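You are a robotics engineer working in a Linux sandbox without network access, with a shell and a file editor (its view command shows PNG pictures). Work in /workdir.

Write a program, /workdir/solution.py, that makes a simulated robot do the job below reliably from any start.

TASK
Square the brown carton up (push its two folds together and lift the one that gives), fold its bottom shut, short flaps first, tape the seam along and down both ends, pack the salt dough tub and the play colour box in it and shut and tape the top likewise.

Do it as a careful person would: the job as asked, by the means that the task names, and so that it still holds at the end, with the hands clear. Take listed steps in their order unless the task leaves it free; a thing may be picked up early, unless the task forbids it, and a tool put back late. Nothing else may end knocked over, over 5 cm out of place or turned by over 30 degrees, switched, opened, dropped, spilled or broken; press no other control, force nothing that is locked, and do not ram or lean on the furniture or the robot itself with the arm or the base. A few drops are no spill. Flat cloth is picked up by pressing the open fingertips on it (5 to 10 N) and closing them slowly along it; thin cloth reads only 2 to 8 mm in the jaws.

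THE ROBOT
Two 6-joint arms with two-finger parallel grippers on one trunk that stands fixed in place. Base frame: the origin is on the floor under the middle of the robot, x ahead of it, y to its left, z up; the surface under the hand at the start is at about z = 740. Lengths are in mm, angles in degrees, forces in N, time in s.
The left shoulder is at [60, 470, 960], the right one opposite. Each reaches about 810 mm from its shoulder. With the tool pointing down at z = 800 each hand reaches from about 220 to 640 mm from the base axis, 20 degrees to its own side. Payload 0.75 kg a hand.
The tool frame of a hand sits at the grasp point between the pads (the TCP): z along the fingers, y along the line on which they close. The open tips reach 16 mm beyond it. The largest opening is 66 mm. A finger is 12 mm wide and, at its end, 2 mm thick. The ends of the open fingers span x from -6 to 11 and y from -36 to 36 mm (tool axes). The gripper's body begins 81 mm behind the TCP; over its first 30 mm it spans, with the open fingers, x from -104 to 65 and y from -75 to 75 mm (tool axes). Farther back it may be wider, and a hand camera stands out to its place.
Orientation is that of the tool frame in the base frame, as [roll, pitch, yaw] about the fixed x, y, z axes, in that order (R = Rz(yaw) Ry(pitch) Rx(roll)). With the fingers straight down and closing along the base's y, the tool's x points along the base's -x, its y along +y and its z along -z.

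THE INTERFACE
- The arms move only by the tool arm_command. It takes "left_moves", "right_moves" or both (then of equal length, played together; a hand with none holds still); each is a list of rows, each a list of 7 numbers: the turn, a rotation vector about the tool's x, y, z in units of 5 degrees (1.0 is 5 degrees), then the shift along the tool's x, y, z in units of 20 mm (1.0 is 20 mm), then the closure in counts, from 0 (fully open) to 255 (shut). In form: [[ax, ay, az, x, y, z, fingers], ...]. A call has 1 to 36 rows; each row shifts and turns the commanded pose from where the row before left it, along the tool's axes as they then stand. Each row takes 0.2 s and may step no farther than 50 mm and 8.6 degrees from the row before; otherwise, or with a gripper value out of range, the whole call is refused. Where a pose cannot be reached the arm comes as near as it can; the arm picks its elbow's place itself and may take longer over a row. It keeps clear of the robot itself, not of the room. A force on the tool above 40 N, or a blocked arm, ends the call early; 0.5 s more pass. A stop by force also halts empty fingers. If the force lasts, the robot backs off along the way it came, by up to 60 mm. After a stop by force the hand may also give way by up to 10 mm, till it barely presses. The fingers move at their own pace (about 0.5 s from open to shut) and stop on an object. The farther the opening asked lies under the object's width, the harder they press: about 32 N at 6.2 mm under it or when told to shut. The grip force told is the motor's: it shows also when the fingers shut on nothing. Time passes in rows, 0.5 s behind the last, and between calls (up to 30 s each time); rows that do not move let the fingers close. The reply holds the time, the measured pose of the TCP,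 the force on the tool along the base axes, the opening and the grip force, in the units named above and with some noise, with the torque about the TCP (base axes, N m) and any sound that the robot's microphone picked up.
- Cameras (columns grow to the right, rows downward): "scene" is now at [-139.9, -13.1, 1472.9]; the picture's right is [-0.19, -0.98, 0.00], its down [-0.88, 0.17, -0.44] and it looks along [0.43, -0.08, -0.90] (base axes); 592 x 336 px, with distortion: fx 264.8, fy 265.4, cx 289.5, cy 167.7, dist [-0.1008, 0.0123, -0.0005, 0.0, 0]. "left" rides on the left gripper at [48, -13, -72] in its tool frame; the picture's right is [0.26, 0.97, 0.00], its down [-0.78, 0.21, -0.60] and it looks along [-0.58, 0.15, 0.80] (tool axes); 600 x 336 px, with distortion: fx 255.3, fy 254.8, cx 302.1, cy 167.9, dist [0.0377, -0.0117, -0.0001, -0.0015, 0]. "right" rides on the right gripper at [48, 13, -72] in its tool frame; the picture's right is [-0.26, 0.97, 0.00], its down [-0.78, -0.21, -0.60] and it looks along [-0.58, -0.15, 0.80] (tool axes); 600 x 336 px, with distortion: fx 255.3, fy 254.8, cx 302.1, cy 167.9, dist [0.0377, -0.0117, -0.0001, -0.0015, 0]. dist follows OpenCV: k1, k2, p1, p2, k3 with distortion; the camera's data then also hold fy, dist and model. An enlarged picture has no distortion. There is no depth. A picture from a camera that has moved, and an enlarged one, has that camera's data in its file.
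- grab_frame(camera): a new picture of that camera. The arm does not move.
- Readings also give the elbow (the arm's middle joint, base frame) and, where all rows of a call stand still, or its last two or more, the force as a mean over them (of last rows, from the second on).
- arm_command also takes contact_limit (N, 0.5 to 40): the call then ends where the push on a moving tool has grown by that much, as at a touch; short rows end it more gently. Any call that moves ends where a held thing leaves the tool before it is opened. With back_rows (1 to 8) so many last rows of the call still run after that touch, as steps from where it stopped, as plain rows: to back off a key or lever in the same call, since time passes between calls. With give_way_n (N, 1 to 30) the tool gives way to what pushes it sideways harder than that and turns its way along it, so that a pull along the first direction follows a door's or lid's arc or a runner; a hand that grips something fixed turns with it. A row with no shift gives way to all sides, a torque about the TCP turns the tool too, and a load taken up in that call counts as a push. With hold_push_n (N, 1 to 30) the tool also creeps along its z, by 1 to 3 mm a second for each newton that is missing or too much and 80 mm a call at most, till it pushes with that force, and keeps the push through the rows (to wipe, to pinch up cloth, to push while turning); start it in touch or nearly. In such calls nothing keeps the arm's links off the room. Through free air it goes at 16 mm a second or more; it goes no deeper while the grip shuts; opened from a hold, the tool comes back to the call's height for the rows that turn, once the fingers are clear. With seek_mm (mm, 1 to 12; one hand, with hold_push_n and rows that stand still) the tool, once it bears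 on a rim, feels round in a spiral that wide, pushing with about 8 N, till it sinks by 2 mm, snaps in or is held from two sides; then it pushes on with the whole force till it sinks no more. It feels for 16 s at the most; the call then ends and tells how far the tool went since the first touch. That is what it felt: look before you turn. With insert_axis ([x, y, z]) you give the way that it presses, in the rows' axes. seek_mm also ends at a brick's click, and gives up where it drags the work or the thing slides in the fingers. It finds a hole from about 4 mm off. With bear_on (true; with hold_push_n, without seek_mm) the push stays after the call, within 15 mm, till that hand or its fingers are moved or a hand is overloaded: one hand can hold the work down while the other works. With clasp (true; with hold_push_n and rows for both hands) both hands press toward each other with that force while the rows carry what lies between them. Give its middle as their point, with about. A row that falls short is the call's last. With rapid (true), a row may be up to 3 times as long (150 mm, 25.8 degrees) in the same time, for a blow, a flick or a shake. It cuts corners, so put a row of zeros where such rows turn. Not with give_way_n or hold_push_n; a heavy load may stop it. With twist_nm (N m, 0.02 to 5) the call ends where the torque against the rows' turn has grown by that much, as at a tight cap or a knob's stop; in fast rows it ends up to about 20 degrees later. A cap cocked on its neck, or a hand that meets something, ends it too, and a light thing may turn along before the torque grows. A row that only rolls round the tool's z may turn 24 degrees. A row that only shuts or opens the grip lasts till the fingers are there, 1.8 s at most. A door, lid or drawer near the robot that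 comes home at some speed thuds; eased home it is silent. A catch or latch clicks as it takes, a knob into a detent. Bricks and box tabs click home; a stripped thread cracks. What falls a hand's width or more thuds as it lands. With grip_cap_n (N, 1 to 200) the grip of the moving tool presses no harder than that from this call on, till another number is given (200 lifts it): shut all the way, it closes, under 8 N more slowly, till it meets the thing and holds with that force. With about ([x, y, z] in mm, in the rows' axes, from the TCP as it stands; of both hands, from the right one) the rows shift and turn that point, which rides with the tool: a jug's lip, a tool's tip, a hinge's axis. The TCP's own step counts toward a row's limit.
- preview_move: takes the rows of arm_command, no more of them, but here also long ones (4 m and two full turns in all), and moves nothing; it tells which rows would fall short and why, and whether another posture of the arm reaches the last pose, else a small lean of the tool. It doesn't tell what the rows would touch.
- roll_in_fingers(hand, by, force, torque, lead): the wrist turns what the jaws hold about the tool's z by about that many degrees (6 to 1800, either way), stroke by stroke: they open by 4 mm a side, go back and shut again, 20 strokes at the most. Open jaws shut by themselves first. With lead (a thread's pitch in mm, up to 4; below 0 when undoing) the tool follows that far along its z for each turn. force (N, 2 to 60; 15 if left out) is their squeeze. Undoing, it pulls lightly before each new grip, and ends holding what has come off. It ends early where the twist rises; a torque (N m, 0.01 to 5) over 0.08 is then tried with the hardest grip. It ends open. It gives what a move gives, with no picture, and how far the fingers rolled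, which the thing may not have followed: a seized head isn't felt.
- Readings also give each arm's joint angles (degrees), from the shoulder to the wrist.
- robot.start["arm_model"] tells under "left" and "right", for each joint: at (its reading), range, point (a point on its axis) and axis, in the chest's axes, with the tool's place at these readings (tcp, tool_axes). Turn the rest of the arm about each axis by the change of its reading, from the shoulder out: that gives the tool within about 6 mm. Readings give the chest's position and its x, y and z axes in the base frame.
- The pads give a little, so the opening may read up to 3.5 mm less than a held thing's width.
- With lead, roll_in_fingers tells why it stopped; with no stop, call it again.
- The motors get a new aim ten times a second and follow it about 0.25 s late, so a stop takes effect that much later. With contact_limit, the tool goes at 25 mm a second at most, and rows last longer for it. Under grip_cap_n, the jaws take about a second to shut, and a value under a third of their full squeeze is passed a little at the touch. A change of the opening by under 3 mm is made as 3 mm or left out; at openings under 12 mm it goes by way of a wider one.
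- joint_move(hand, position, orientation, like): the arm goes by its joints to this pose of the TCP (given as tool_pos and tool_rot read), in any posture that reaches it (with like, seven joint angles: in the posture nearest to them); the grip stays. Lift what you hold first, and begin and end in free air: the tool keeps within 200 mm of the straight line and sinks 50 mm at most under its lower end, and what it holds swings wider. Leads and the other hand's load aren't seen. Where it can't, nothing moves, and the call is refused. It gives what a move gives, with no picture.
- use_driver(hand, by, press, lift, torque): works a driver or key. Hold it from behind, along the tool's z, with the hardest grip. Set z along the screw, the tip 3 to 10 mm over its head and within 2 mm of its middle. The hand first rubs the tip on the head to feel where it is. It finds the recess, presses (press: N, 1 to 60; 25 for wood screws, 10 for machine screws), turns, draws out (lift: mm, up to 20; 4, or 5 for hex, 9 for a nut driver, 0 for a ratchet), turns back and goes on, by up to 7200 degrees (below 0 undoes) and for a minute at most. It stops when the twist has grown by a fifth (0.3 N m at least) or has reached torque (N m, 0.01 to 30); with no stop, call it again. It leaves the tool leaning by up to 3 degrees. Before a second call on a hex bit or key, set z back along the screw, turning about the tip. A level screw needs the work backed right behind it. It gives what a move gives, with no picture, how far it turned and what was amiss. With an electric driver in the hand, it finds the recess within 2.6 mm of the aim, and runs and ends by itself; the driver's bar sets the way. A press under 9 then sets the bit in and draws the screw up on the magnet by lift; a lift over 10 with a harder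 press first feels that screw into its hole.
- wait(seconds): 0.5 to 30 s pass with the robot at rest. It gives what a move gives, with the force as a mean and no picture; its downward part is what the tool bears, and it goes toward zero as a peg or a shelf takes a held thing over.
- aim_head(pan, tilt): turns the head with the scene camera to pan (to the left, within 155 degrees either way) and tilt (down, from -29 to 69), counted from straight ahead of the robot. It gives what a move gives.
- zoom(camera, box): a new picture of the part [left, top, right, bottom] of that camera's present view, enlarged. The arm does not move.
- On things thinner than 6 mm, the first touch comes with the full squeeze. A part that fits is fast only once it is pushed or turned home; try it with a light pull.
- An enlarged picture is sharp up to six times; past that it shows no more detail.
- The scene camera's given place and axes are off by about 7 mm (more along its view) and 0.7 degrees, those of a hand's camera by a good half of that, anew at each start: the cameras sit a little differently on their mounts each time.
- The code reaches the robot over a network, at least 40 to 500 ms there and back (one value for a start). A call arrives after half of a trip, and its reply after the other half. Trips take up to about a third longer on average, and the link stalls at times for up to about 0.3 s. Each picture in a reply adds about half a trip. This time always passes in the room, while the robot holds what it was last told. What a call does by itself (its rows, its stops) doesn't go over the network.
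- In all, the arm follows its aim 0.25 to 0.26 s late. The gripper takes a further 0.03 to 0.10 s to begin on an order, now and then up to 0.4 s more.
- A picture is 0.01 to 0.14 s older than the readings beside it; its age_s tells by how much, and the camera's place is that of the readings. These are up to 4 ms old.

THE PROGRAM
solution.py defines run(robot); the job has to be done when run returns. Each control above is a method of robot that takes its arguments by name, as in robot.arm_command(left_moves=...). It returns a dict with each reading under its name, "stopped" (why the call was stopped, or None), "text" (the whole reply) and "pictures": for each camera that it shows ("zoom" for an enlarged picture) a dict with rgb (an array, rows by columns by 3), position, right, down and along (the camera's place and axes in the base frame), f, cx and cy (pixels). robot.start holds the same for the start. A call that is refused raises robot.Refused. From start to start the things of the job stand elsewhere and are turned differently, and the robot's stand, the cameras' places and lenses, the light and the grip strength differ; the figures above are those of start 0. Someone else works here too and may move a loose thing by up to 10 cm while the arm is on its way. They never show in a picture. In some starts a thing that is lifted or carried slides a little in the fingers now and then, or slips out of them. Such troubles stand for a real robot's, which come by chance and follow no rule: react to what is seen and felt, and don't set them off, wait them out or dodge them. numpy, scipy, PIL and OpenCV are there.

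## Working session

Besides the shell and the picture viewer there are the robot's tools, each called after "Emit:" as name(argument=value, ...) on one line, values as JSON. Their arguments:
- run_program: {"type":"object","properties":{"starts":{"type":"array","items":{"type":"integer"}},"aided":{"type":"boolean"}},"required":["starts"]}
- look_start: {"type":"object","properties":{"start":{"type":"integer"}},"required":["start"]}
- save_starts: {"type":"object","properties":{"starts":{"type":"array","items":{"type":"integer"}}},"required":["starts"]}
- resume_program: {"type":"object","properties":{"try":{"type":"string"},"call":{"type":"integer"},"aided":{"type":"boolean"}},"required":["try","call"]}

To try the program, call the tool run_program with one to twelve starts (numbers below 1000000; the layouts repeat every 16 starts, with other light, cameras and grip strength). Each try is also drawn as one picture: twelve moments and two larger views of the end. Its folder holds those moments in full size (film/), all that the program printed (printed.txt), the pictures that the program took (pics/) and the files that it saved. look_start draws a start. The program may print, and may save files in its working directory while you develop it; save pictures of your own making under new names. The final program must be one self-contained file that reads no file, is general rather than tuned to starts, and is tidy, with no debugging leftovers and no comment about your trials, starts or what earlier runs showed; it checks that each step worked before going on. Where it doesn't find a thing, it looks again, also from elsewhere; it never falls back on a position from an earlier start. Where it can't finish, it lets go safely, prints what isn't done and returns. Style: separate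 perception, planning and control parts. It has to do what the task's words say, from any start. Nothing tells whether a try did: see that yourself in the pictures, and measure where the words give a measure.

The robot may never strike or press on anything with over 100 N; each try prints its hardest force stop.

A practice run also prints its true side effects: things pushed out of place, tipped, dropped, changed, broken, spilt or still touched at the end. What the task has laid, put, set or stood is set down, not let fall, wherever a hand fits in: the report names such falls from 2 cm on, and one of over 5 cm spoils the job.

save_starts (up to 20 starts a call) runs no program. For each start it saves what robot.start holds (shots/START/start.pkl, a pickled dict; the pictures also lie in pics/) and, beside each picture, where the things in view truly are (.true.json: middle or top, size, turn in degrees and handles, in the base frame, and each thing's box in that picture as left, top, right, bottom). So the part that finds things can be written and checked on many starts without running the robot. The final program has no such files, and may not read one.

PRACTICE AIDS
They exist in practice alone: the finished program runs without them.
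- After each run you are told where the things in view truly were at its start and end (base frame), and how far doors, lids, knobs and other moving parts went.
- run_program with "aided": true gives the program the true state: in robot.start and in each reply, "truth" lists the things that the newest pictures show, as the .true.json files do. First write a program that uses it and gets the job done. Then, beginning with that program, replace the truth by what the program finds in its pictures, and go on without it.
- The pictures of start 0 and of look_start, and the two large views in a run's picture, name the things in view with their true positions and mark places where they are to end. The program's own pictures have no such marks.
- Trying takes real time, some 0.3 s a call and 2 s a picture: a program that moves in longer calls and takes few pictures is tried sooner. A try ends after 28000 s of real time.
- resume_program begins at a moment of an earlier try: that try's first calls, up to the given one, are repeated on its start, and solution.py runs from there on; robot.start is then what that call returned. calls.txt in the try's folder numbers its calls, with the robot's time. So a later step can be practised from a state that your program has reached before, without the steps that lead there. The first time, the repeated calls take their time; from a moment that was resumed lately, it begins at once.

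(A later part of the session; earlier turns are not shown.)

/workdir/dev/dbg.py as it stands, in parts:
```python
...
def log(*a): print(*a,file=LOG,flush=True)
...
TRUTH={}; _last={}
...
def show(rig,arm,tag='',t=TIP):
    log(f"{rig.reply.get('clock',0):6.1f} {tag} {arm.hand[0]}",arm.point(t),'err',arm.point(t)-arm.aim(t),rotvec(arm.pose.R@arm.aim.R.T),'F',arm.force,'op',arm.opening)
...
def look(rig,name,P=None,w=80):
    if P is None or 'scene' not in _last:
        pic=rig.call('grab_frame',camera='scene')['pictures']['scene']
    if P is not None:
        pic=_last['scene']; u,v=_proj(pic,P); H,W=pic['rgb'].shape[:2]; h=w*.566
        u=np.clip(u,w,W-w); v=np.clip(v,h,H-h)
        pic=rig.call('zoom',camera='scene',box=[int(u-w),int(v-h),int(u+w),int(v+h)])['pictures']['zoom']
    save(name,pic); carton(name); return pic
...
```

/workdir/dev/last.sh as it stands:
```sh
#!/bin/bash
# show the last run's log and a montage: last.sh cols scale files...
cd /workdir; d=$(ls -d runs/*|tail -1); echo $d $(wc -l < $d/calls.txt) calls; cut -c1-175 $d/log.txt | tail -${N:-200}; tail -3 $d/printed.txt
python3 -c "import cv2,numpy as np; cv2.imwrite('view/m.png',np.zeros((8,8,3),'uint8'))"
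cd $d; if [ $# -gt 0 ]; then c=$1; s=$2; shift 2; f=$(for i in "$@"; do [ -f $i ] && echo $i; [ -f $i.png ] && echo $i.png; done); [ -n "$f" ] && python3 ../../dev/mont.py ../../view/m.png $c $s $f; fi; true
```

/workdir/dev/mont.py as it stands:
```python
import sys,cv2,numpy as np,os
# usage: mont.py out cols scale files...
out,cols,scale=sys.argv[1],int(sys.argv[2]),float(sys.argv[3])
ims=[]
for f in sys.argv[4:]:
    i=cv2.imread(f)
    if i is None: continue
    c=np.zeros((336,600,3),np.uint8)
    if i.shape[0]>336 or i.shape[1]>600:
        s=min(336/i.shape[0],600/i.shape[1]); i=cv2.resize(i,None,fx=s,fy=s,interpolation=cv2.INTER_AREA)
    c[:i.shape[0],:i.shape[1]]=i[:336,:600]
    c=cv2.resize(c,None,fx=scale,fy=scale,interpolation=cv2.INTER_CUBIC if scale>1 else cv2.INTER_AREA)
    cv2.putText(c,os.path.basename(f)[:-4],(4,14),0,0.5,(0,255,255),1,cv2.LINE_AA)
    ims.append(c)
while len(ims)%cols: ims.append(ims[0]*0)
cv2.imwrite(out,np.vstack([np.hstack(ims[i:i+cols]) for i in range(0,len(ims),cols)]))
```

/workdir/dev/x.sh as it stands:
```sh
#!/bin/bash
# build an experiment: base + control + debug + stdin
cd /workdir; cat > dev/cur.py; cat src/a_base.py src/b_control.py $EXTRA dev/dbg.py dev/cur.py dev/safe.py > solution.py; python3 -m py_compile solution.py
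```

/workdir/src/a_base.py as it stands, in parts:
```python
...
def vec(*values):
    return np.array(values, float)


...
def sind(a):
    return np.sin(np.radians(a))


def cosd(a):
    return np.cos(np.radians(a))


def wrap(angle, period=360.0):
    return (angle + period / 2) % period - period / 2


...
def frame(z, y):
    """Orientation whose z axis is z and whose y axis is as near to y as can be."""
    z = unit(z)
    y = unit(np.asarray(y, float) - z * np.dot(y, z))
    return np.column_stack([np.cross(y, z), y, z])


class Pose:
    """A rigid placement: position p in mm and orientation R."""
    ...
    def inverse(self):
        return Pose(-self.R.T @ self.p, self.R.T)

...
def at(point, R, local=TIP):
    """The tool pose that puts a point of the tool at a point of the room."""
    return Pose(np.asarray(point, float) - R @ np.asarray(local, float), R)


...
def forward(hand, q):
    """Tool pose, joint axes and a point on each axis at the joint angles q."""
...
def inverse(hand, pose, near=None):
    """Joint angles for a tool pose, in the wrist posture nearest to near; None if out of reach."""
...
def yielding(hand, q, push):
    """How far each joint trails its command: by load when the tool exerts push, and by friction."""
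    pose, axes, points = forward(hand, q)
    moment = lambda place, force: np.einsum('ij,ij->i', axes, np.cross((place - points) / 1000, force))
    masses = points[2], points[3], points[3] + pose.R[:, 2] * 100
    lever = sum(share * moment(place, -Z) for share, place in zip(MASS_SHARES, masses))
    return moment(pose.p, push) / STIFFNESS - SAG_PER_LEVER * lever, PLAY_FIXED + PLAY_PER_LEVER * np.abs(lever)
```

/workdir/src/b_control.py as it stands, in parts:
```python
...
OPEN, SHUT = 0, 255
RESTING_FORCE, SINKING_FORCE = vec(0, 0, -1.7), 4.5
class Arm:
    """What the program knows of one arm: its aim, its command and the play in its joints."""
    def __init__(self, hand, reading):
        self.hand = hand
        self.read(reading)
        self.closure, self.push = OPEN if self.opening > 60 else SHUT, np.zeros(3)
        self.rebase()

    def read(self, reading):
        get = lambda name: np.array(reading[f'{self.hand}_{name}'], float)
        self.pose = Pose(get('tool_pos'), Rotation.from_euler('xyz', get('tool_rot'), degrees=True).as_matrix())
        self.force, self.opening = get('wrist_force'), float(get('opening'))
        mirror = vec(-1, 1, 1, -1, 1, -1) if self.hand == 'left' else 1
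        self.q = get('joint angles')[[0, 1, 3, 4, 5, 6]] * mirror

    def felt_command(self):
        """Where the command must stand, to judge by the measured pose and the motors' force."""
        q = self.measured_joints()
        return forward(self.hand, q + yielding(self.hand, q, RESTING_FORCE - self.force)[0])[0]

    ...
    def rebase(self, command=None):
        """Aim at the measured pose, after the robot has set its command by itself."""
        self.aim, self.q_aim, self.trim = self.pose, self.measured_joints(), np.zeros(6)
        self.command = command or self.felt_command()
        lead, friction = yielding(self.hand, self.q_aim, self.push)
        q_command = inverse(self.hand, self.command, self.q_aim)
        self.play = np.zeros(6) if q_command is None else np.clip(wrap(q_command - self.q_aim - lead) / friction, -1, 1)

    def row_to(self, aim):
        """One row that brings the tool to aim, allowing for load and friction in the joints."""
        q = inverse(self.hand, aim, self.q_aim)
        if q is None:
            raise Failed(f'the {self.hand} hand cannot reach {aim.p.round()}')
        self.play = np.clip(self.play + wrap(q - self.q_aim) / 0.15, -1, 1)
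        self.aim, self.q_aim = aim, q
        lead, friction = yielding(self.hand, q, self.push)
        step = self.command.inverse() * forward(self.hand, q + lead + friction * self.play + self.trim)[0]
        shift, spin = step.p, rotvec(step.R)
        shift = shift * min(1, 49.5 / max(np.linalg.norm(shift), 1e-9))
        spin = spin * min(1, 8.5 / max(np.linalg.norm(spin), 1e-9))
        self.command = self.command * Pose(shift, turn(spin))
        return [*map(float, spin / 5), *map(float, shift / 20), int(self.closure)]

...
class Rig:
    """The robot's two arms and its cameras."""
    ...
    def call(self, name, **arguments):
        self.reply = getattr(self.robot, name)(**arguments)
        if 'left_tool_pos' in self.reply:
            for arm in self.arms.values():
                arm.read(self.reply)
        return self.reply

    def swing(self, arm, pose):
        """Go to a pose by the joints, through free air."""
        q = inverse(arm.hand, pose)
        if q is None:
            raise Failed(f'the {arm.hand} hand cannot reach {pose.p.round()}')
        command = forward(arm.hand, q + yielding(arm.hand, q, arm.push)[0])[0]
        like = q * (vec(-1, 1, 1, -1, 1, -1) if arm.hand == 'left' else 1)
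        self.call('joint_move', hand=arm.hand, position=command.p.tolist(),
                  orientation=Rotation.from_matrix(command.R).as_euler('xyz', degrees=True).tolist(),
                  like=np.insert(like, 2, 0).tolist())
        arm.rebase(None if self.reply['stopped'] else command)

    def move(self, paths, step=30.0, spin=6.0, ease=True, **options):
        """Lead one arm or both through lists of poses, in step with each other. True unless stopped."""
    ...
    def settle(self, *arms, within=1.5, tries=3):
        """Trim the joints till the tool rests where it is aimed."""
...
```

View /workdir/view/m.png

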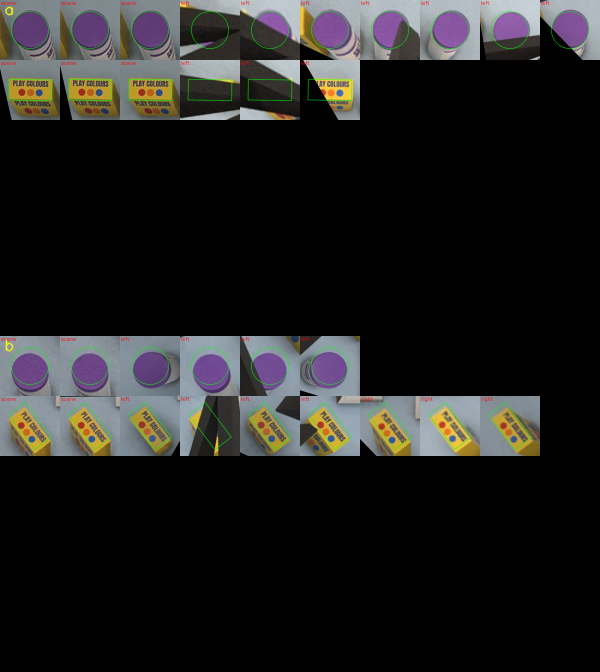

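```bash
cd /workdir; python3 - <<'EOF'
s=open('src/b_control.py').read()
s=s.replace("""        self.hand = hand
        self.read(reading)""","""        self.hand, self.zero = hand, np.zeros(6)
        self.read(reading)""")
s=s.replace("""        self.pose = Pose(get('tool_pos'), Rotation.from_euler('xyz', get('tool_rot'), degrees=True).as_matrix())
""","""        told = Pose(get('tool_pos'), Rotation.from_euler('xyz', get('tool_rot'), degrees=True).as_matrix())
""")
s=s.replace("""        self.q = get('joint angles')[[0, 1, 3, 4, 5, 6]] * mirror
""","""        self.q = get('joint angles')[[0, 1, 3, 4, 5, 6]] * mirror + self.zero
        self.pose = forward(self.hand, self.q)[0] * self.told(self.q).inverse() * told

    def told(self, q):
        \"\"\"The pose that the motors tell, and must be told, when the joints truly stand at q.\"\"\"
        return forward(self.hand, q - self.zero)[0]
""")
s=s.replace("return forward(self.hand, q + yielding(self.hand, q, RESTING_FORCE - self.force)[0])[0]","return self.told(q + yielding(self.hand, q, RESTING_FORCE - self.force)[0])")
s=s.replace("""        q_command = inverse(self.hand, self.command, self.q_aim)
        self.play = np.zeros(6) if q_command is None else np.clip(wrap(q_command - self.q_aim - lead) / friction, -1, 1)""","""        q = inverse(self.hand, self.command, self.q_aim)
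        self.play = np.zeros(6) if q is None else np.clip(wrap(q + self.zero - self.q_aim - lead) / friction, -1, 1)""")
s=s.replace("forward(self.hand, q + lead + friction * self.play + self.trim)[0]","self.told(q + lead + friction * self.play + self.trim)")
s=s.replace("command = forward(arm.hand, q + yielding(arm.hand, q, arm.push)[0])[0]","command = arm.told(q + yielding(arm.hand, q, arm.push)[0])")
open('src/b_control.py','w').write(s)
s=open('dev/dbg.py').read()
s+='''
ZERO={12:dict(left=vec(.25,-.25,.1,-1.45,-.15,-1.5),right=vec(-1.72,-.4,.5,4.45,.3,2.3))}
def known(rig,n=12):
    for h,a in rig.arms.items(): a.zero=ZERO[n][h]; a.read(rig.reply); a.rebase()
def true_box():
    """upright or inverted tube: centre, a = long axis toward +y, c = up"""
    T=lambda n:np.array(TRUTH['brown carton '+n]['centre'] if n else TRUTH['brown carton']['centre'])
    yaw=TRUTH['brown carton']['yaw']; a=vec(cosd(yaw),sind(yaw),0); a*=np.sign(a[1])
    b=np.cross(Z,a); f=T('')
    ins=np.array(TRUTH['brown carton inside']['top']); side=np.sign((ins-f)@b)
    c=f+side*b*71.75
    return Pose(c,np.column_stack([a,b,Z]))
'''
open('dev/dbg.py','w').write(s)
EOF
dev/x.sh <<'EOF'
def run(robot):
    rig=Rig(robot); L,R=rig.left,rig.right; known(rig)
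    rig.move({R:R.aim+vec(-30,-150,40)})
    look(rig,'s0'); B=true_box(); log(B.p,B.R[:,0]); c=B.p+40*Z
    L.closure=R.closure=SHUT
    hz=B.p[2]+45-B.p[2]
    def pose(a,ang,r=50,tilt=None):
        s=1 if a is L else -1
        t=np.interp(ang,(0,90,135),(55,25,15)) if tilt is None else tilt
        z=B.R@vec(-s*sind(t),0,-cosd(t))
        p=B(s*(100-r*sind(ang)+3.5*cosd(ang)),0,45+r*cosd(ang)+3.5*sind(ang))
        return at(p,frame(z,-B.R[:,1]*s*(-1 if a is R else 1)*1.0) if 0 else frame(z,B.R[:,0]))
    for a in (L,R): log(inverse(a.hand,pose(a,0)),inverse(a.hand,pose(a,90)))
    rig.move({a:pose(a,-25)+60*Z for a in (L,R)}); rig.move({a:pose(a,-15) for a in (L,R)}); rig.settle(L,R); look(rig,'a',c,100)
    def fold(a0,a1):
        n=max(1,int(abs(a1-a0)/10)); rig.move({a:[pose(a,x) for x in np.linspace(a0,a1,n+1)[1:]] for a in (L,R)},step=10)
    fold(-15,45); show(rig,L,'45'); show(rig,R,'45'); look(rig,'b',c,100)
    fold(45,90); show(rig,L,'90'); show(rig,R,'90'); look(rig,'c',c,100)
    fold(90,10); look(rig,'d',c,100)
    fold(10,135); show(rig,L,'135'); show(rig,R,'135'); look(rig,'e',c,100)
    rig.call('wait',seconds=10); look(rig,'f',c,100)
    fold(135,30); look(rig,'g',c,100); rig.call('wait',seconds=20); look(rig,'h',c,100)
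EOF
```

```text
(no output)
```

Emit:
resume_program(try="038_start12", call=124, aided=true)

```text
start 12: the program ran to its end; ended at 326 s after 20 calls; force stops 0; side effects: none; picture: runs/044_start12/film.png
truly, at the start (base frame, mm): brown carton middle [403.0, 5.0, 742.0], turned -90.0 degrees; salt dough tub middle [442.0, 196.0, 771.0], turned 13.0 degrees; brown carton inside top [361.0, 5.0, 813.0], turned -90.0 degrees; play colour box middle [466.0, 296.0, 765.0], turned -91.0 degrees; brown carton back bottom flap middle [319.0, -135.0, 751.0], turned to 0.0 degrees (shut 90.0, open 0.0); brown carton back wall middle [403.0, -135.0, 751.0], turned to 178.0 degrees (shut 90.0, open 0.0); brown carton front bottom flap middle [319.0, 5.0, 742.0], turned to 0.0 degrees (shut 90.0, open 0.0); brown carton left bottom flap middle [323.0, 35.0, 748.0], turned to 0.0 degrees (shut 90.0, open 0.0); brown carton back top flap middle [487.0, -135.0, 751.0], turned to 0.0 degrees (shut 90.0, open 0.0); brown carton left wall middle [403.0, 35.0, 748.0], turned to 2.0 degrees (shut 90.0, open 0.0); brown carton front top flap middle [487.0, 5.0, 742.0], turned to 0.0 degrees (shut 90.0, open 0.0); brown carton left top flap middle [483.0, 35.0, 748.0], turned to 0.0 degrees (shut 90.0, open 0.0); pin cap middle [423.0, 450.0, 749.0], turned 90.0 degrees; press piston middle [528.0, 445.0, 777.0], turned 90.0 degrees; noodle die middle [328.0, 450.0, 747.0], turned 90.0 degrees; red tape gun middle [442.0, -371.0, 769.0], turned 10.0 degrees
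truly, at the end (base frame, mm): brown carton middle [282.0, 6.0, 859.0], turned -98.0 degrees; salt dough tub middle [301.0, 340.0, 771.0], turned 13.0 degrees; brown carton inside top [353.0, -3.0, 901.0], turned -98.0 degrees; play colour box middle [466.0, 296.0, 765.0], turned -91.0 degrees; brown carton right bottom flap middle [345.0, -72.0, 912.0], turned to 75.7 degrees (shut 90.0, open 0.0); brown carton left bottom flap middle [362.0, 62.0, 913.0], turned to 74.0 degrees (shut 90.0, open 0.0); brown carton right wall middle [340.0, -106.0, 859.0], turned to 88.6 degrees (shut 90.0, open 0.0); brown carton left wall middle [367.0, 96.0, 859.0], turned to 88.6 degrees (shut 90.0, open 0.0); brown carton back bottom flap middle [425.0, -16.0, 943.0], turned to -1.2 degrees (shut 90.0, open 0.0); brown carton front bottom flap middle [283.0, 6.0, 943.0], turned to 0.4 degrees (shut 90.0, open 0.0); brown carton back wall middle [424.0, -16.0, 859.0], turned to 91.4 degrees (shut 90.0, open 0.0); brown carton right top flap middle [339.0, -106.0, 779.0], turned to 0.0 degrees (shut 90.0, open 0.0); brown carton left top flap middle [367.0, 96.0, 779.0], turned to -0.0 degrees (shut 90.0, open 0.0); brown carton back top flap middle [424.0, -16.0, 775.0], turned to 0.1 degrees (shut 90.0, open 0.0); brown carton front top flap middle [283.0, 6.0, 775.0], turned to 1.5 degrees (shut 90.0, open 0.0); red tape gun middle [442.0, -371.0, 769.0], turned 10.0 degrees
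truly, parts that move: brown carton back bottom flap turns from 90 (shut) to 0 (open) degrees: 0 at the start, -13.7 to 0 on the way, -1.2 at the end; brown carton back wall turns from 90 (shut) to 0 (open) degrees: 178 at the start, 85.9 to 178 on the way, 91.4 at the end; brown carton front bottom flap turns from 90 (shut) to 0 (open) degrees: 0 at the start, 0 to 0.4 on the way, 0.4 at the end; brown carton left bottom flap turns from 90 (shut) to 0 (open) degrees: 0 at the start, 0 to 123.6 on the way, 74 at the end; brown carton back top flap turns from 90 (shut) to 0 (open) degrees: 0 at the start, -0.4 to 0.7 on the way, 0.1 at the end; brown carton left wall turns from 90 (shut) to 0 (open) degrees: 2 at the start, 2 to 94.1 on the way, 88.6 at the end; brown carton front top flap turns from 90 (shut) to 0 (open) degrees: 0 at the start, 0 to 2.3 on the way, 1.5 at the end; brown carton left top flap turns from 90 (shut) to 0 (open) degrees: 0 at the start, 0 to 0 on the way, -0 at the end
```

```bash
cd /workdir; dev/last.sh 3 0.8 a b c d e f g h | sed 's/[a-z]*f=-\?0 \?//g'
```

```text
runs/044_start12 144 calls
   T s0 ([287.0, 5.0, 859.0], -98.0, 90) bbf=-1 btf=1 bw=91 ftf=1 lw=89 rw=89
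[358.1  -5.  859. ] [ 0.1  1.  -0. ]
[-30.4  14.9 106.6 -66.7  55.6  17.1] [-46.5  24.9  85.4 -23.5  55.9 -27.6]
[ 35.9   3.6 122.8  78.1  37.1 -16. ] [49.4 19.  94.9 18.4 46.2 47. ]
   T a ([287.0, 5.0, 859.0], -98.0, 90) bbf=-1 btf=1 bw=91 ftf=1 lw=89 rw=89
 285.1 45 l [378.1  70.1 943.8] err [10.7  8.6  2. ] [ 0.2 -0.4  1.1] F [-5.8 11.   1.1] op 0.0
 285.1 45 r [354.2 -76.3 942.8] err [ 5.4 -4.9  0.9] [-0.2  0.3 -0.8] F [ -5.7 -10.2   0.6] op 0.0
   T b ([287.0, 6.0, 859.0], -98.0, 90) bbf=-1 btf=1 bw=91 ftf=1 lbf=33 lw=89 rbf=38 rw=89
 286.6 90 l [373.6  48.4 913.3] err [8.6 3.9 5.8] [-0.1 -0.7  0.8] F [-5.   9.9  2.4] op 0.0
 286.6 90 r [356.5 -57.1 911.9] err [ 5.4 -2.6  4.4] [ 0.3 -0.2 -0.8] F [-4.7 -7.9  2.7] op 0.0
   T c ([286.0, 6.0, 859.0], -98.0, 90) bbf=-1 bw=91 ftf=2 lbf=80 lw=89 rbf=82 rw=89
   T d ([282.0, 6.0, 859.0], -98.0, 90) bbf=-1 bw=91 ftf=2 lbf=39 lw=89 rbf=40 rw=89
 292.2 135 l [366.6  51.6 877.6] err [-0.1 -4.9  6.5] [-0.3 -0.6 -0.3] F [-5.4  6.5  2.4] op 0.0
 292.2 135 r [350.7 -63.  876.7] err [1.3 3.5 5.6] [ 0.5 -0.5 -0. ] F [-2.4 -3.6  2.8] op 0.0
   T e ([282.0, 6.0, 859.0], -98.0, 90) bbf=-1 bw=91 ftf=2 lbf=124 lw=89 rbf=125 rw=89
   T f ([282.0, 6.0, 859.0], -98.0, 90) bbf=-1 bw=91 ftf=2 lbf=124 lw=89 rbf=126 rw=89
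   T g ([282.0, 6.0, 859.0], -98.0, 90) bbf=-1 bw=91 ftf=2 lbf=74 lw=89 rbf=76 rw=89
   T h ([282.0, 6.0, 859.0], -98.0, 90) bbf=-1 bw=91 ftf=2 lbf=74 lw=89 rbf=76 rw=89
```

View /workdir/view/m.png

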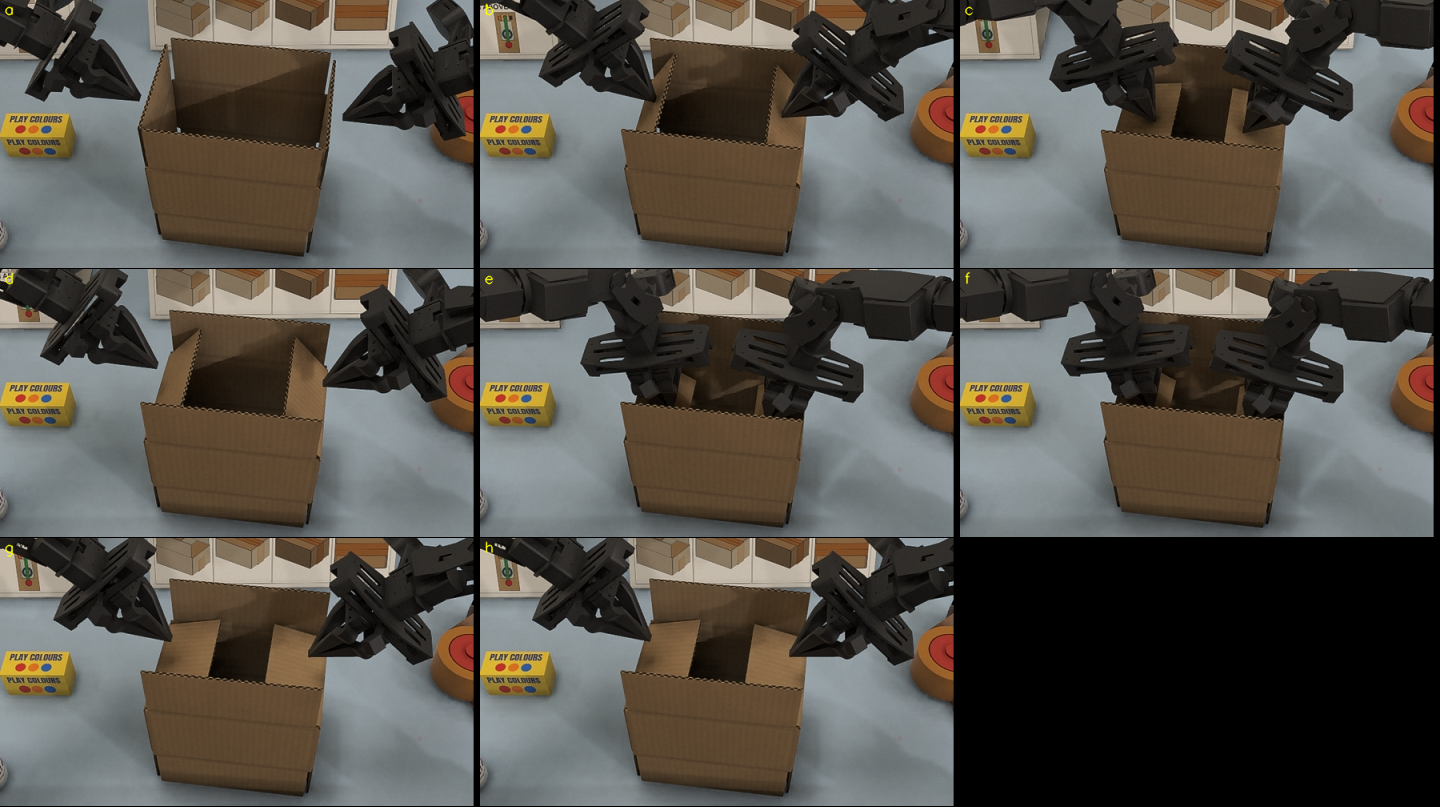

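```bash
cd /workdir; cat src/a_base.py src/b_control.py; cat dev/dbg.py; cat dev/x.sh dev/last.sh
```

```text
"""Square up a flat carton, shut and tape its bottom, pack it, shut and tape its top."""
from itertools import combinations

import cv2
import numpy as np
from scipy.optimize import least_squares
from scipy.sparse import coo_matrix
from scipy.sparse.csgraph import connected_components
from scipy.spatial.transform import Rotation

# ======================================================================== geometry

X, Y, Z = np.eye(3)
HANDS = ('left', 'right')


class Failed(Exception):
    """A step did not work and cannot be made good."""


def vec(*values):
    return np.array(values, float)


def unit(v):
    v = np.asarray(v, float)
    return v / np.linalg.norm(v)


def sind(a):
    return np.sin(np.radians(a))


def cosd(a):
    return np.cos(np.radians(a))


def wrap(angle, period=360.0):
    return (angle + period / 2) % period - period / 2


def turn(rotvec):
    """Rotation matrix of a rotation vector given in degrees."""
    return Rotation.from_rotvec(np.radians(np.asarray(rotvec, float))).as_matrix()


def rotvec(R):
    return np.degrees(Rotation.from_matrix(R).as_rotvec())


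def frame(z, y):
    """Orientation whose z axis is z and whose y axis is as near to y as can be."""
    z = unit(z)
    y = unit(np.asarray(y, float) - z * np.dot(y, z))
    return np.column_stack([np.cross(y, z), y, z])


class Pose:
    """A rigid placement: position p in mm and orientation R."""

    def __init__(self, p=(0, 0, 0), R=np.eye(3)):
        self.p, self.R = np.array(p, float), np.array(R, float)

    def __call__(self, *local):
        return self.p + self.R @ np.ravel(local)

    def __mul__(self, other):
        return Pose(self(other.p), self.R @ other.R)

    def __add__(self, shift):
        return Pose(self.p + np.asarray(shift, float), self.R)

    def __sub__(self, shift):
        return self + -np.asarray(shift, float)

    def inverse(self):
        return Pose(-self.R.T @ self.p, self.R.T)

    def turned(self, rotation, centre):
        R = turn(rotation)
        return Pose(centre + R @ (self.p - centre), R @ self.R)

    def toward(self, other, share):
        return Pose(self.p + (other.p - self.p) * share,
                    self.R @ turn(rotvec(self.R.T @ other.R) * share))


DOWN = frame(-Z, Y)
TIP = vec(0, 0, 16)


def at(point, R, local=TIP):
    """The tool pose that puts a point of the tool at a point of the room."""
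    return Pose(np.asarray(point, float) - R @ np.asarray(local, float), R)


# ======================================================================== arm model

SHOULDER = {'left': vec(60, 470, 960), 'right': vec(60, -470, 960)}
UPPER_ARM, FOREARM, HAND, ELBOW_BEND = 305.9, 300.0, 199.7, 11.23
JOINT_LOW = vec(-175, -104, 2, -175, -105, -175)
JOINT_HIGH = vec(175, 70, 178, 175, 126, 175)
STIFFNESS = vec(85, 300, 250, 200, 200, 15) * np.pi / 180
PLAY_FIXED, PLAY_PER_LEVER = vec(0.32, 0.19, 0.55, 0.2, 0.15, 0.36), vec(0, 1.55, 0, 0, 0, 0)
SAG_PER_LEVER = vec(0, 3.05, 2.0, 4.8, 2.0, 0)
MASS_SHARES = np.array([[0, 0.35, 0, 0, 0, 0], [0, 0.25, 0.5, 0, 0, 0], [0, 0.4, 0.5, 1, 1, 0]])


def about_z(a):
    c, s = cosd(a), sind(a)
    return np.array([[c, -s, 0], [s, c, 0], [0, 0, 1]])


def about_y(a):
    c, s = cosd(a), sind(a)
    return np.array([[c, 0, s], [0, 1, 0], [-s, 0, c]])


def forward(hand, q):
    """Tool pose, joint axes and a point on each axis at the joint angles q."""
    waist = about_z(q[0])
    upper = waist @ about_y(q[1])
    fore = upper @ about_y(q[2])
    rolled = fore @ about_z(q[3])
    pitched = rolled @ about_y(q[4])
    tool = pitched @ about_z(q[5])
    base = SHOULDER[hand]
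    elbow = base + upper @ vec(sind(ELBOW_BEND), 0, cosd(ELBOW_BEND)) * UPPER_ARM
    wrist = elbow + fore[:, 2] * FOREARM
    axes = np.array([Z, waist[:, 1], waist[:, 1], fore[:, 2], rolled[:, 1], tool[:, 2]])
    return Pose(wrist + tool[:, 2] * HAND, tool), axes, np.array([base, base, elbow, wrist, wrist, wrist])


def inverse(hand, pose, near=None):
    """Joint angles for a tool pose, in the wrist posture nearest to near; None if out of reach."""
    w = pose.p - pose.R[:, 2] * HAND - SHOULDER[hand]
    cos_elbow = (w @ w - UPPER_ARM ** 2 - FOREARM ** 2) / (2 * UPPER_ARM * FOREARM)
    if abs(cos_elbow) > 1:
        return None
    elbow = np.degrees(np.arccos(cos_elbow))
    waist = np.degrees(np.arctan2(w[1], w[0]))
    shoulder = np.degrees(np.arctan2(np.hypot(w[0], w[1]), w[2])
                          - np.arctan2(FOREARM * sind(elbow), UPPER_ARM + FOREARM * cosd(elbow))) - ELBOW_BEND
    M = (about_z(waist) @ about_y(shoulder + elbow + ELBOW_BEND)).T @ pose.R
    roll, pitch, spin = np.degrees([np.arctan2(M[1, 2], M[0, 2]), np.arccos(np.clip(M[2, 2], -1, 1)),
                                    np.arctan2(M[2, 1], -M[2, 0])])
    q = vec(waist, shoulder, elbow + ELBOW_BEND, roll, pitch, spin)
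    if near is None:
        return q
    flipped = vec(*q[:3], wrap(roll + 180), -pitch, wrap(spin + 180))
    return min((q, flipped), key=lambda c: np.abs(wrap(c - near)).sum())


def joint_margin(hand, pose, near=None):
    """Degrees left to the nearest joint limit or to the stretched elbow; below zero if out of reach."""
    q = inverse(hand, pose, near)
    if q is None:
        return -99.0
    return min((q - JOINT_LOW).min(), (JOINT_HIGH - q).min(), q[2] - ELBOW_BEND - 8)


def yielding(hand, q, push):
    """How far each joint trails its command: by load when the tool exerts push, and by friction."""
    pose, axes, points = forward(hand, q)
    moment = lambda place, force: np.einsum('ij,ij->i', axes, np.cross((place - points) / 1000, force))
    masses = points[2], points[3], points[3] + pose.R[:, 2] * 100
    lever = sum(share * moment(place, -Z) for share, place in zip(MASS_SHARES, masses))
    return moment(pose.p, push) / STIFFNESS - SAG_PER_LEVER * lever, PLAY_FIXED + PLAY_PER_LEVER * np.abs(lever)


# ======================================================================== control

OPEN, SHUT = 0, 255
RESTING_FORCE, SINKING_FORCE = vec(0, 0, -1.7), 4.5


class Arm:
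    """What the program knows of one arm: its aim, its command and the play in its joints."""

    def __init__(self, hand, reading):
        self.hand, self.zero = hand, np.zeros(6)
        self.read(reading)
        self.closure, self.push = OPEN if self.opening > 60 else SHUT, np.zeros(3)
        self.rebase()

    def read(self, reading):
        get = lambda name: np.array(reading[f'{self.hand}_{name}'], float)
        told = Pose(get('tool_pos'), Rotation.from_euler('xyz', get('tool_rot'), degrees=True).as_matrix())
        self.force, self.opening = get('wrist_force'), float(get('opening'))
        mirror = vec(-1, 1, 1, -1, 1, -1) if self.hand == 'left' else 1
        self.q = get('joint angles')[[0, 1, 3, 4, 5, 6]] * mirror + self.zero
        self.pose = forward(self.hand, self.q)[0] * self.told(self.q).inverse() * told

    def told(self, q):
        """The pose that the motors tell, and must be told, when the joints truly stand at q."""
        return forward(self.hand, q - self.zero)[0]

    def felt_command(self):
        """Where the command must stand, to judge by the measured pose and the motors' force."""
        q = self.measured_joints()
        return self.told(q + yielding(self.hand, q, RESTING_FORCE - self.force)[0])

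    def measured_joints(self):
        q = inverse(self.hand, self.pose, self.q)
        return self.q if q is None else q

    def rebase(self, command=None):
        """Aim at the measured pose, after the robot has set its command by itself."""
        self.aim, self.q_aim, self.trim = self.pose, self.measured_joints(), np.zeros(6)
        self.command = command or self.felt_command()
        lead, friction = yielding(self.hand, self.q_aim, self.push)
        q = inverse(self.hand, self.command, self.q_aim)
        self.play = np.zeros(6) if q is None else np.clip(wrap(q + self.zero - self.q_aim - lead) / friction, -1, 1)

    def row_to(self, aim):
        """One row that brings the tool to aim, allowing for load and friction in the joints."""
        q = inverse(self.hand, aim, self.q_aim)
        if q is None:
            raise Failed(f'the {self.hand} hand cannot reach {aim.p.round()}')
        self.play = np.clip(self.play + wrap(q - self.q_aim) / 0.15, -1, 1)
        self.aim, self.q_aim = aim, q
        lead, friction = yielding(self.hand, q, self.push)
        step = self.command.inverse() * self.told(q + lead + friction * self.play + self.trim)
        shift, spin = step.p, rotvec(step.R)
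        shift = shift * min(1, 49.5 / max(np.linalg.norm(shift), 1e-9))
        spin = spin * min(1, 8.5 / max(np.linalg.norm(spin), 1e-9))
        self.command = self.command * Pose(shift, turn(spin))
        return [*map(float, spin / 5), *map(float, shift / 20), int(self.closure)]

    def point(self, local=TIP):
        return self.pose(local)


class Rig:
    """The robot's two arms and its cameras."""

    def __init__(self, robot):
        self.robot = robot
        self.arms = {hand: Arm(hand, robot.start) for hand in HANDS}
        self.left, self.right = self.arms['left'], self.arms['right']
        self.reply = robot.start

    def call(self, name, **arguments):
        self.reply = getattr(self.robot, name)(**arguments)
        if 'left_tool_pos' in self.reply:
            for arm in self.arms.values():
                arm.read(self.reply)
        return self.reply

    def swing(self, arm, pose):
        """Go to a pose by the joints, through free air."""
        q = inverse(arm.hand, pose)
        if q is None:
            raise Failed(f'the {arm.hand} hand cannot reach {pose.p.round()}')
        command = arm.told(q + yielding(arm.hand, q, arm.push)[0])
        like = q * (vec(-1, 1, 1, -1, 1, -1) if arm.hand == 'left' else 1)
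        self.call('joint_move', hand=arm.hand, position=command.p.tolist(),
                  orientation=Rotation.from_matrix(command.R).as_euler('xyz', degrees=True).tolist(),
                  like=np.insert(like, 2, 0).tolist())
        arm.rebase(None if self.reply['stopped'] else command)

    def move(self, paths, step=30.0, spin=6.0, ease=True, **options):
        """Lead one arm or both through lists of poses, in step with each other. True unless stopped."""
        paths = {arm: [path] if isinstance(path, Pose) else list(path) for arm, path in paths.items()}
        legs = max(len(path) for path in paths.values())
        last = {arm: arm.aim for arm in paths}
        moments = []
        for leg in range(legs):
            goal = {arm: path[min(leg, len(path) - 1)] for arm, path in paths.items()}
            length = max(max(np.linalg.norm(goal[arm].p - last[arm].p) / step,
                             np.linalg.norm(rotvec(last[arm].R.T @ goal[arm].R)) / spin) for arm in paths)
            count = max(1, int(np.ceil(length - 1e-6)))
            shares = list(np.arange(1, count + 1) / count)
            if ease and leg == legs - 1 and length * step / count > 12:
                shares.insert(-1, 1 - 0.2 / count)
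            moments += [{arm: last[arm].toward(goal[arm], share) for arm in paths} for share in shares]
            last = goal
        return all(self.play(moments[i:i + 36], **options) for i in range(0, len(moments), 36))

    def play(self, moments, **options):
        """Send one call's worth of aims, and keep track of the command if the call ends early."""
        arms = list(moments[0])
        trail = {arm: [arm.command] for arm in arms}
        rows = {f'{arm.hand}_moves': [] for arm in arms}
        for moment in moments:
            for arm in arms:
                rows[f'{arm.hand}_moves'].append(arm.row_to(moment[arm]))
                trail[arm].append(arm.command)
        reply = self.call('arm_command', **rows, **options)
        stopped = reply['stopped']
        if stopped and "row's line" in stopped:
            row = min(int(stopped.split('row')[1].split()[0].strip(':;,')), len(moments))
            for arm in arms:
                start, end = trail[arm][row - 1], trail[arm][row]
                way = end.p - start.p
                share = (arm.felt_command().p - start.p) @ way / max(way @ way, 1e-9)
                arm.rebase(Pose(start.p + way * share, start.toward(end, np.clip(share, 0, 1)).R))
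        elif stopped:
            for arm in self.arms.values():
                arm.rebase()
        short = [arm for arm in arms if f'{arm.hand} hand out of reach' in reply['text']]
        for arm in short:
            arm.rebase()
        return not stopped and not short

    def settle(self, *arms, within=1.5, tries=3):
        """Trim the joints till the tool rests where it is aimed."""
        for _ in range(tries):
            off = [arm for arm in arms if np.linalg.norm(arm.point() - arm.aim(TIP)) > within]
            if not off:
                break
            for arm in off:
                error = wrap(arm.q_aim - arm.measured_joints())
                wrong = np.abs(error) > 0.07
                back = wrong & (error * arm.play < 0)
                arm.trim += np.where(wrong, error, 0)
                arm.play = np.where(back, np.sign(error) * 0.7, arm.play)
            self.play([{arm: arm.aim for arm in off}])

    def grip(self, arm, closure, **options):
        arm.closure = closure
        self.call('arm_command', **{f'{arm.hand}_moves': [[0, 0, 0, 0, 0, 0, int(closure)]]}, **options)
        return arm.opening

    def press(self, arm, push):
        """Stand still and exert this force."""
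        arm.push = np.array(push, float)
        return self.move({arm: [arm.aim, arm.aim]})

    def touch(self, arm, depth, force=3.5):
        """Sink by depth at the most, till the tool meets something. True if it did."""
        friction_to_come = max(0.0, SINKING_FORCE - arm.push[2] - arm.force[2])
        return not self.move({arm: arm.aim - depth * Z}, step=4, ease=False, contact_limit=force + friction_to_come)


# ---- debugging helpers (development only)
import json as _json
np.set_printoptions(precision=1,suppress=True,linewidth=200)
LOG=open('log.txt','w')
def log(*a): print(*a,file=LOG,flush=True)
def save(name,pic):
    cv2.imwrite(name+'.png',pic['rgb'][:,:,::-1])
    _json.dump({k:(v.tolist() if hasattr(v,'tolist') else v) for k,v in pic.items() if k!='rgb'},open(name+'.json','w'))
def _proj(pic,P):
    d=np.array(P,float)-pic['position']; x,y=(d@pic['right'])/(d@pic['along']),(d@pic['down'])/(d@pic['along'])
    k=pic.get('dist',[0]*5); r2=x*x+y*y; s=1+k[0]*r2+k[1]*r2*r2
    return pic['cx']+pic['f']*x*s,pic['cy']+pic.get('fy',pic['f'])*y*s
TRUTH={}; _last={}
_call=Rig.call
def _logged(self,name,**kw):
    r=_call(self,name,**kw)
    for t in r.get('truth') or []: TRUTH[t['name']]=t
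    if 'scene' in (r.get('pictures') or {}): _last['scene']=r['pictures']['scene']
    notes=[l[:150] for l in r['text'].split('\n') if l and not l.startswith(('left_','right_','clock','chest','head','right joints','left joints','stops so far')) and name not in('zoom','grab_frame') and "row's line" not in l]
    if notes: log('   !',name,*notes)
    return r
Rig.call=_logged
def show(rig,arm,tag='',t=TIP):
    log(f"{rig.reply.get('clock',0):6.1f} {tag} {arm.hand[0]}",arm.point(t),'err',arm.point(t)-arm.aim(t),rotvec(arm.pose.R@arm.aim.R.T),'F',arm.force,'op',arm.opening)
def carton(tag=''):
    c=TRUTH.get('brown carton')
    log('   T',tag,c and (c['centre'],c['yaw'],c['tilt']),' '.join(''.join(w[0] for w in n.split()[2:])+'=%.0f'%t['now'] for n,t in sorted(TRUTH.items()) if 'now' in t and 'carton' in n))
def look(rig,name,P=None,w=80):
    if P is None or 'scene' not in _last:
        pic=rig.call('grab_frame',camera='scene')['pictures']['scene']
    if P is not None:
        pic=_last['scene']; u,v=_proj(pic,P); H,W=pic['rgb'].shape[:2]; h=w*.566
        u=np.clip(u,w,W-w); v=np.clip(v,h,H-h)
        pic=rig.call('zoom',camera='scene',box=[int(u-w),int(v-h),int(u+w),int(v+h)])['pictures']['zoom']
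    save(name,pic); carton(name); return pic
def true_frame():
    c=TRUTH['brown carton']; return Pose(c['centre'][:2]+[0.],about_z(c['yaw']+90))
def true_gun(arm=None):
    g=TRUTH['red tape gun']; c=np.array(g['centre']); h=np.array(g['handles'][0])
    if arm is None: return Pose(c,about_z(g['yaw']))
    best=None
    for s in (1,-1):
        y=arm.pose.R[:,1]*s; x=unit(c-h); x=unit(x-y*(x@y)); R0=np.column_stack([x,y,np.cross(x,y)])
        def res(w):
            R=turn(w)@R0
            return np.r_[R@vec(-93,-18,0)-(h-c),np.degrees(np.arccos(np.clip(R[2,2],-1,1)))-g['tilt'],(R[:,1]-y)*3]
        r=least_squares(res,np.zeros(3)+.01)
        if best is None or r.cost<best[0]: best=(r.cost,turn(r.x)@R0)
    return Pose(c,best[1])
def gunlog(arm,tag=''):
    G=true_gun(arm); L=arm.pose.inverse()*G; g=TRUTH['red tape gun']
    log('   G',tag,g['centre'],g['yaw'],g['tilt'],'X',G.R[:,0]*100,'Z',G.R[:,2]*100,'tcp in gun',L.inverse().p,'toolz',L.R[2]*100,'roller',G(141.5,-50.5,0))
    return G
_init=Rig.__init__
def _init2(self,robot):
    _init(self,robot)
    for t in robot.start.get('truth') or []: TRUTH[t['name']]=t
Rig.__init__=_init2

ZERO={12:dict(left=vec(.25,-.25,.1,-1.45,-.15,-1.5),right=vec(-1.72,-.4,.5,4.45,.3,2.3))}
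def known(rig,n=12):
    for h,a in rig.arms.items(): a.zero=ZERO[n][h]; a.read(rig.reply); a.rebase()
def true_box():
    """upright or inverted tube: centre, a = long axis toward +y, c = up"""
    T=lambda n:np.array(TRUTH['brown carton '+n]['centre'] if n else TRUTH['brown carton']['centre'])
    yaw=TRUTH['brown carton']['yaw']; a=vec(cosd(yaw),sind(yaw),0); a*=np.sign(a[1])
    b=np.cross(Z,a); f=T('')
    ins=np.array(TRUTH['brown carton inside']['top']); side=np.sign((ins-f)@b)
    c=f+side*b*71.75
    return Pose(c,np.column_stack([a,b,Z]))
#!/bin/bash
# build an experiment: base + control + debug + stdin
cd /workdir; cat > dev/cur.py; cat src/a_base.py src/b_control.py $EXTRA dev/dbg.py dev/cur.py dev/safe.py > solution.py; python3 -m py_compile solution.py
#!/bin/bash
# show the last run's log and a montage: last.sh cols scale files...
cd /workdir; d=$(ls -d runs/*|tail -1); echo $d $(wc -l < $d/calls.txt) calls; cut -c1-175 $d/log.txt | tail -${N:-200}; tail -3 $d/printed.txt
python3 -c "import cv2,numpy as np; cv2.imwrite('view/m.png',np.zeros((8,8,3),'uint8'))"
cd $d; if [ $# -gt 0 ]; then c=$1; s=$2; shift 2; f=$(for i in "$@"; do [ -f $i ] && echo $i; [ -f $i.png ] && echo $i.png; done); [ -n "$f" ] && python3 ../../dev/mont.py ../../view/m.png $c $s $f; fi; true
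```

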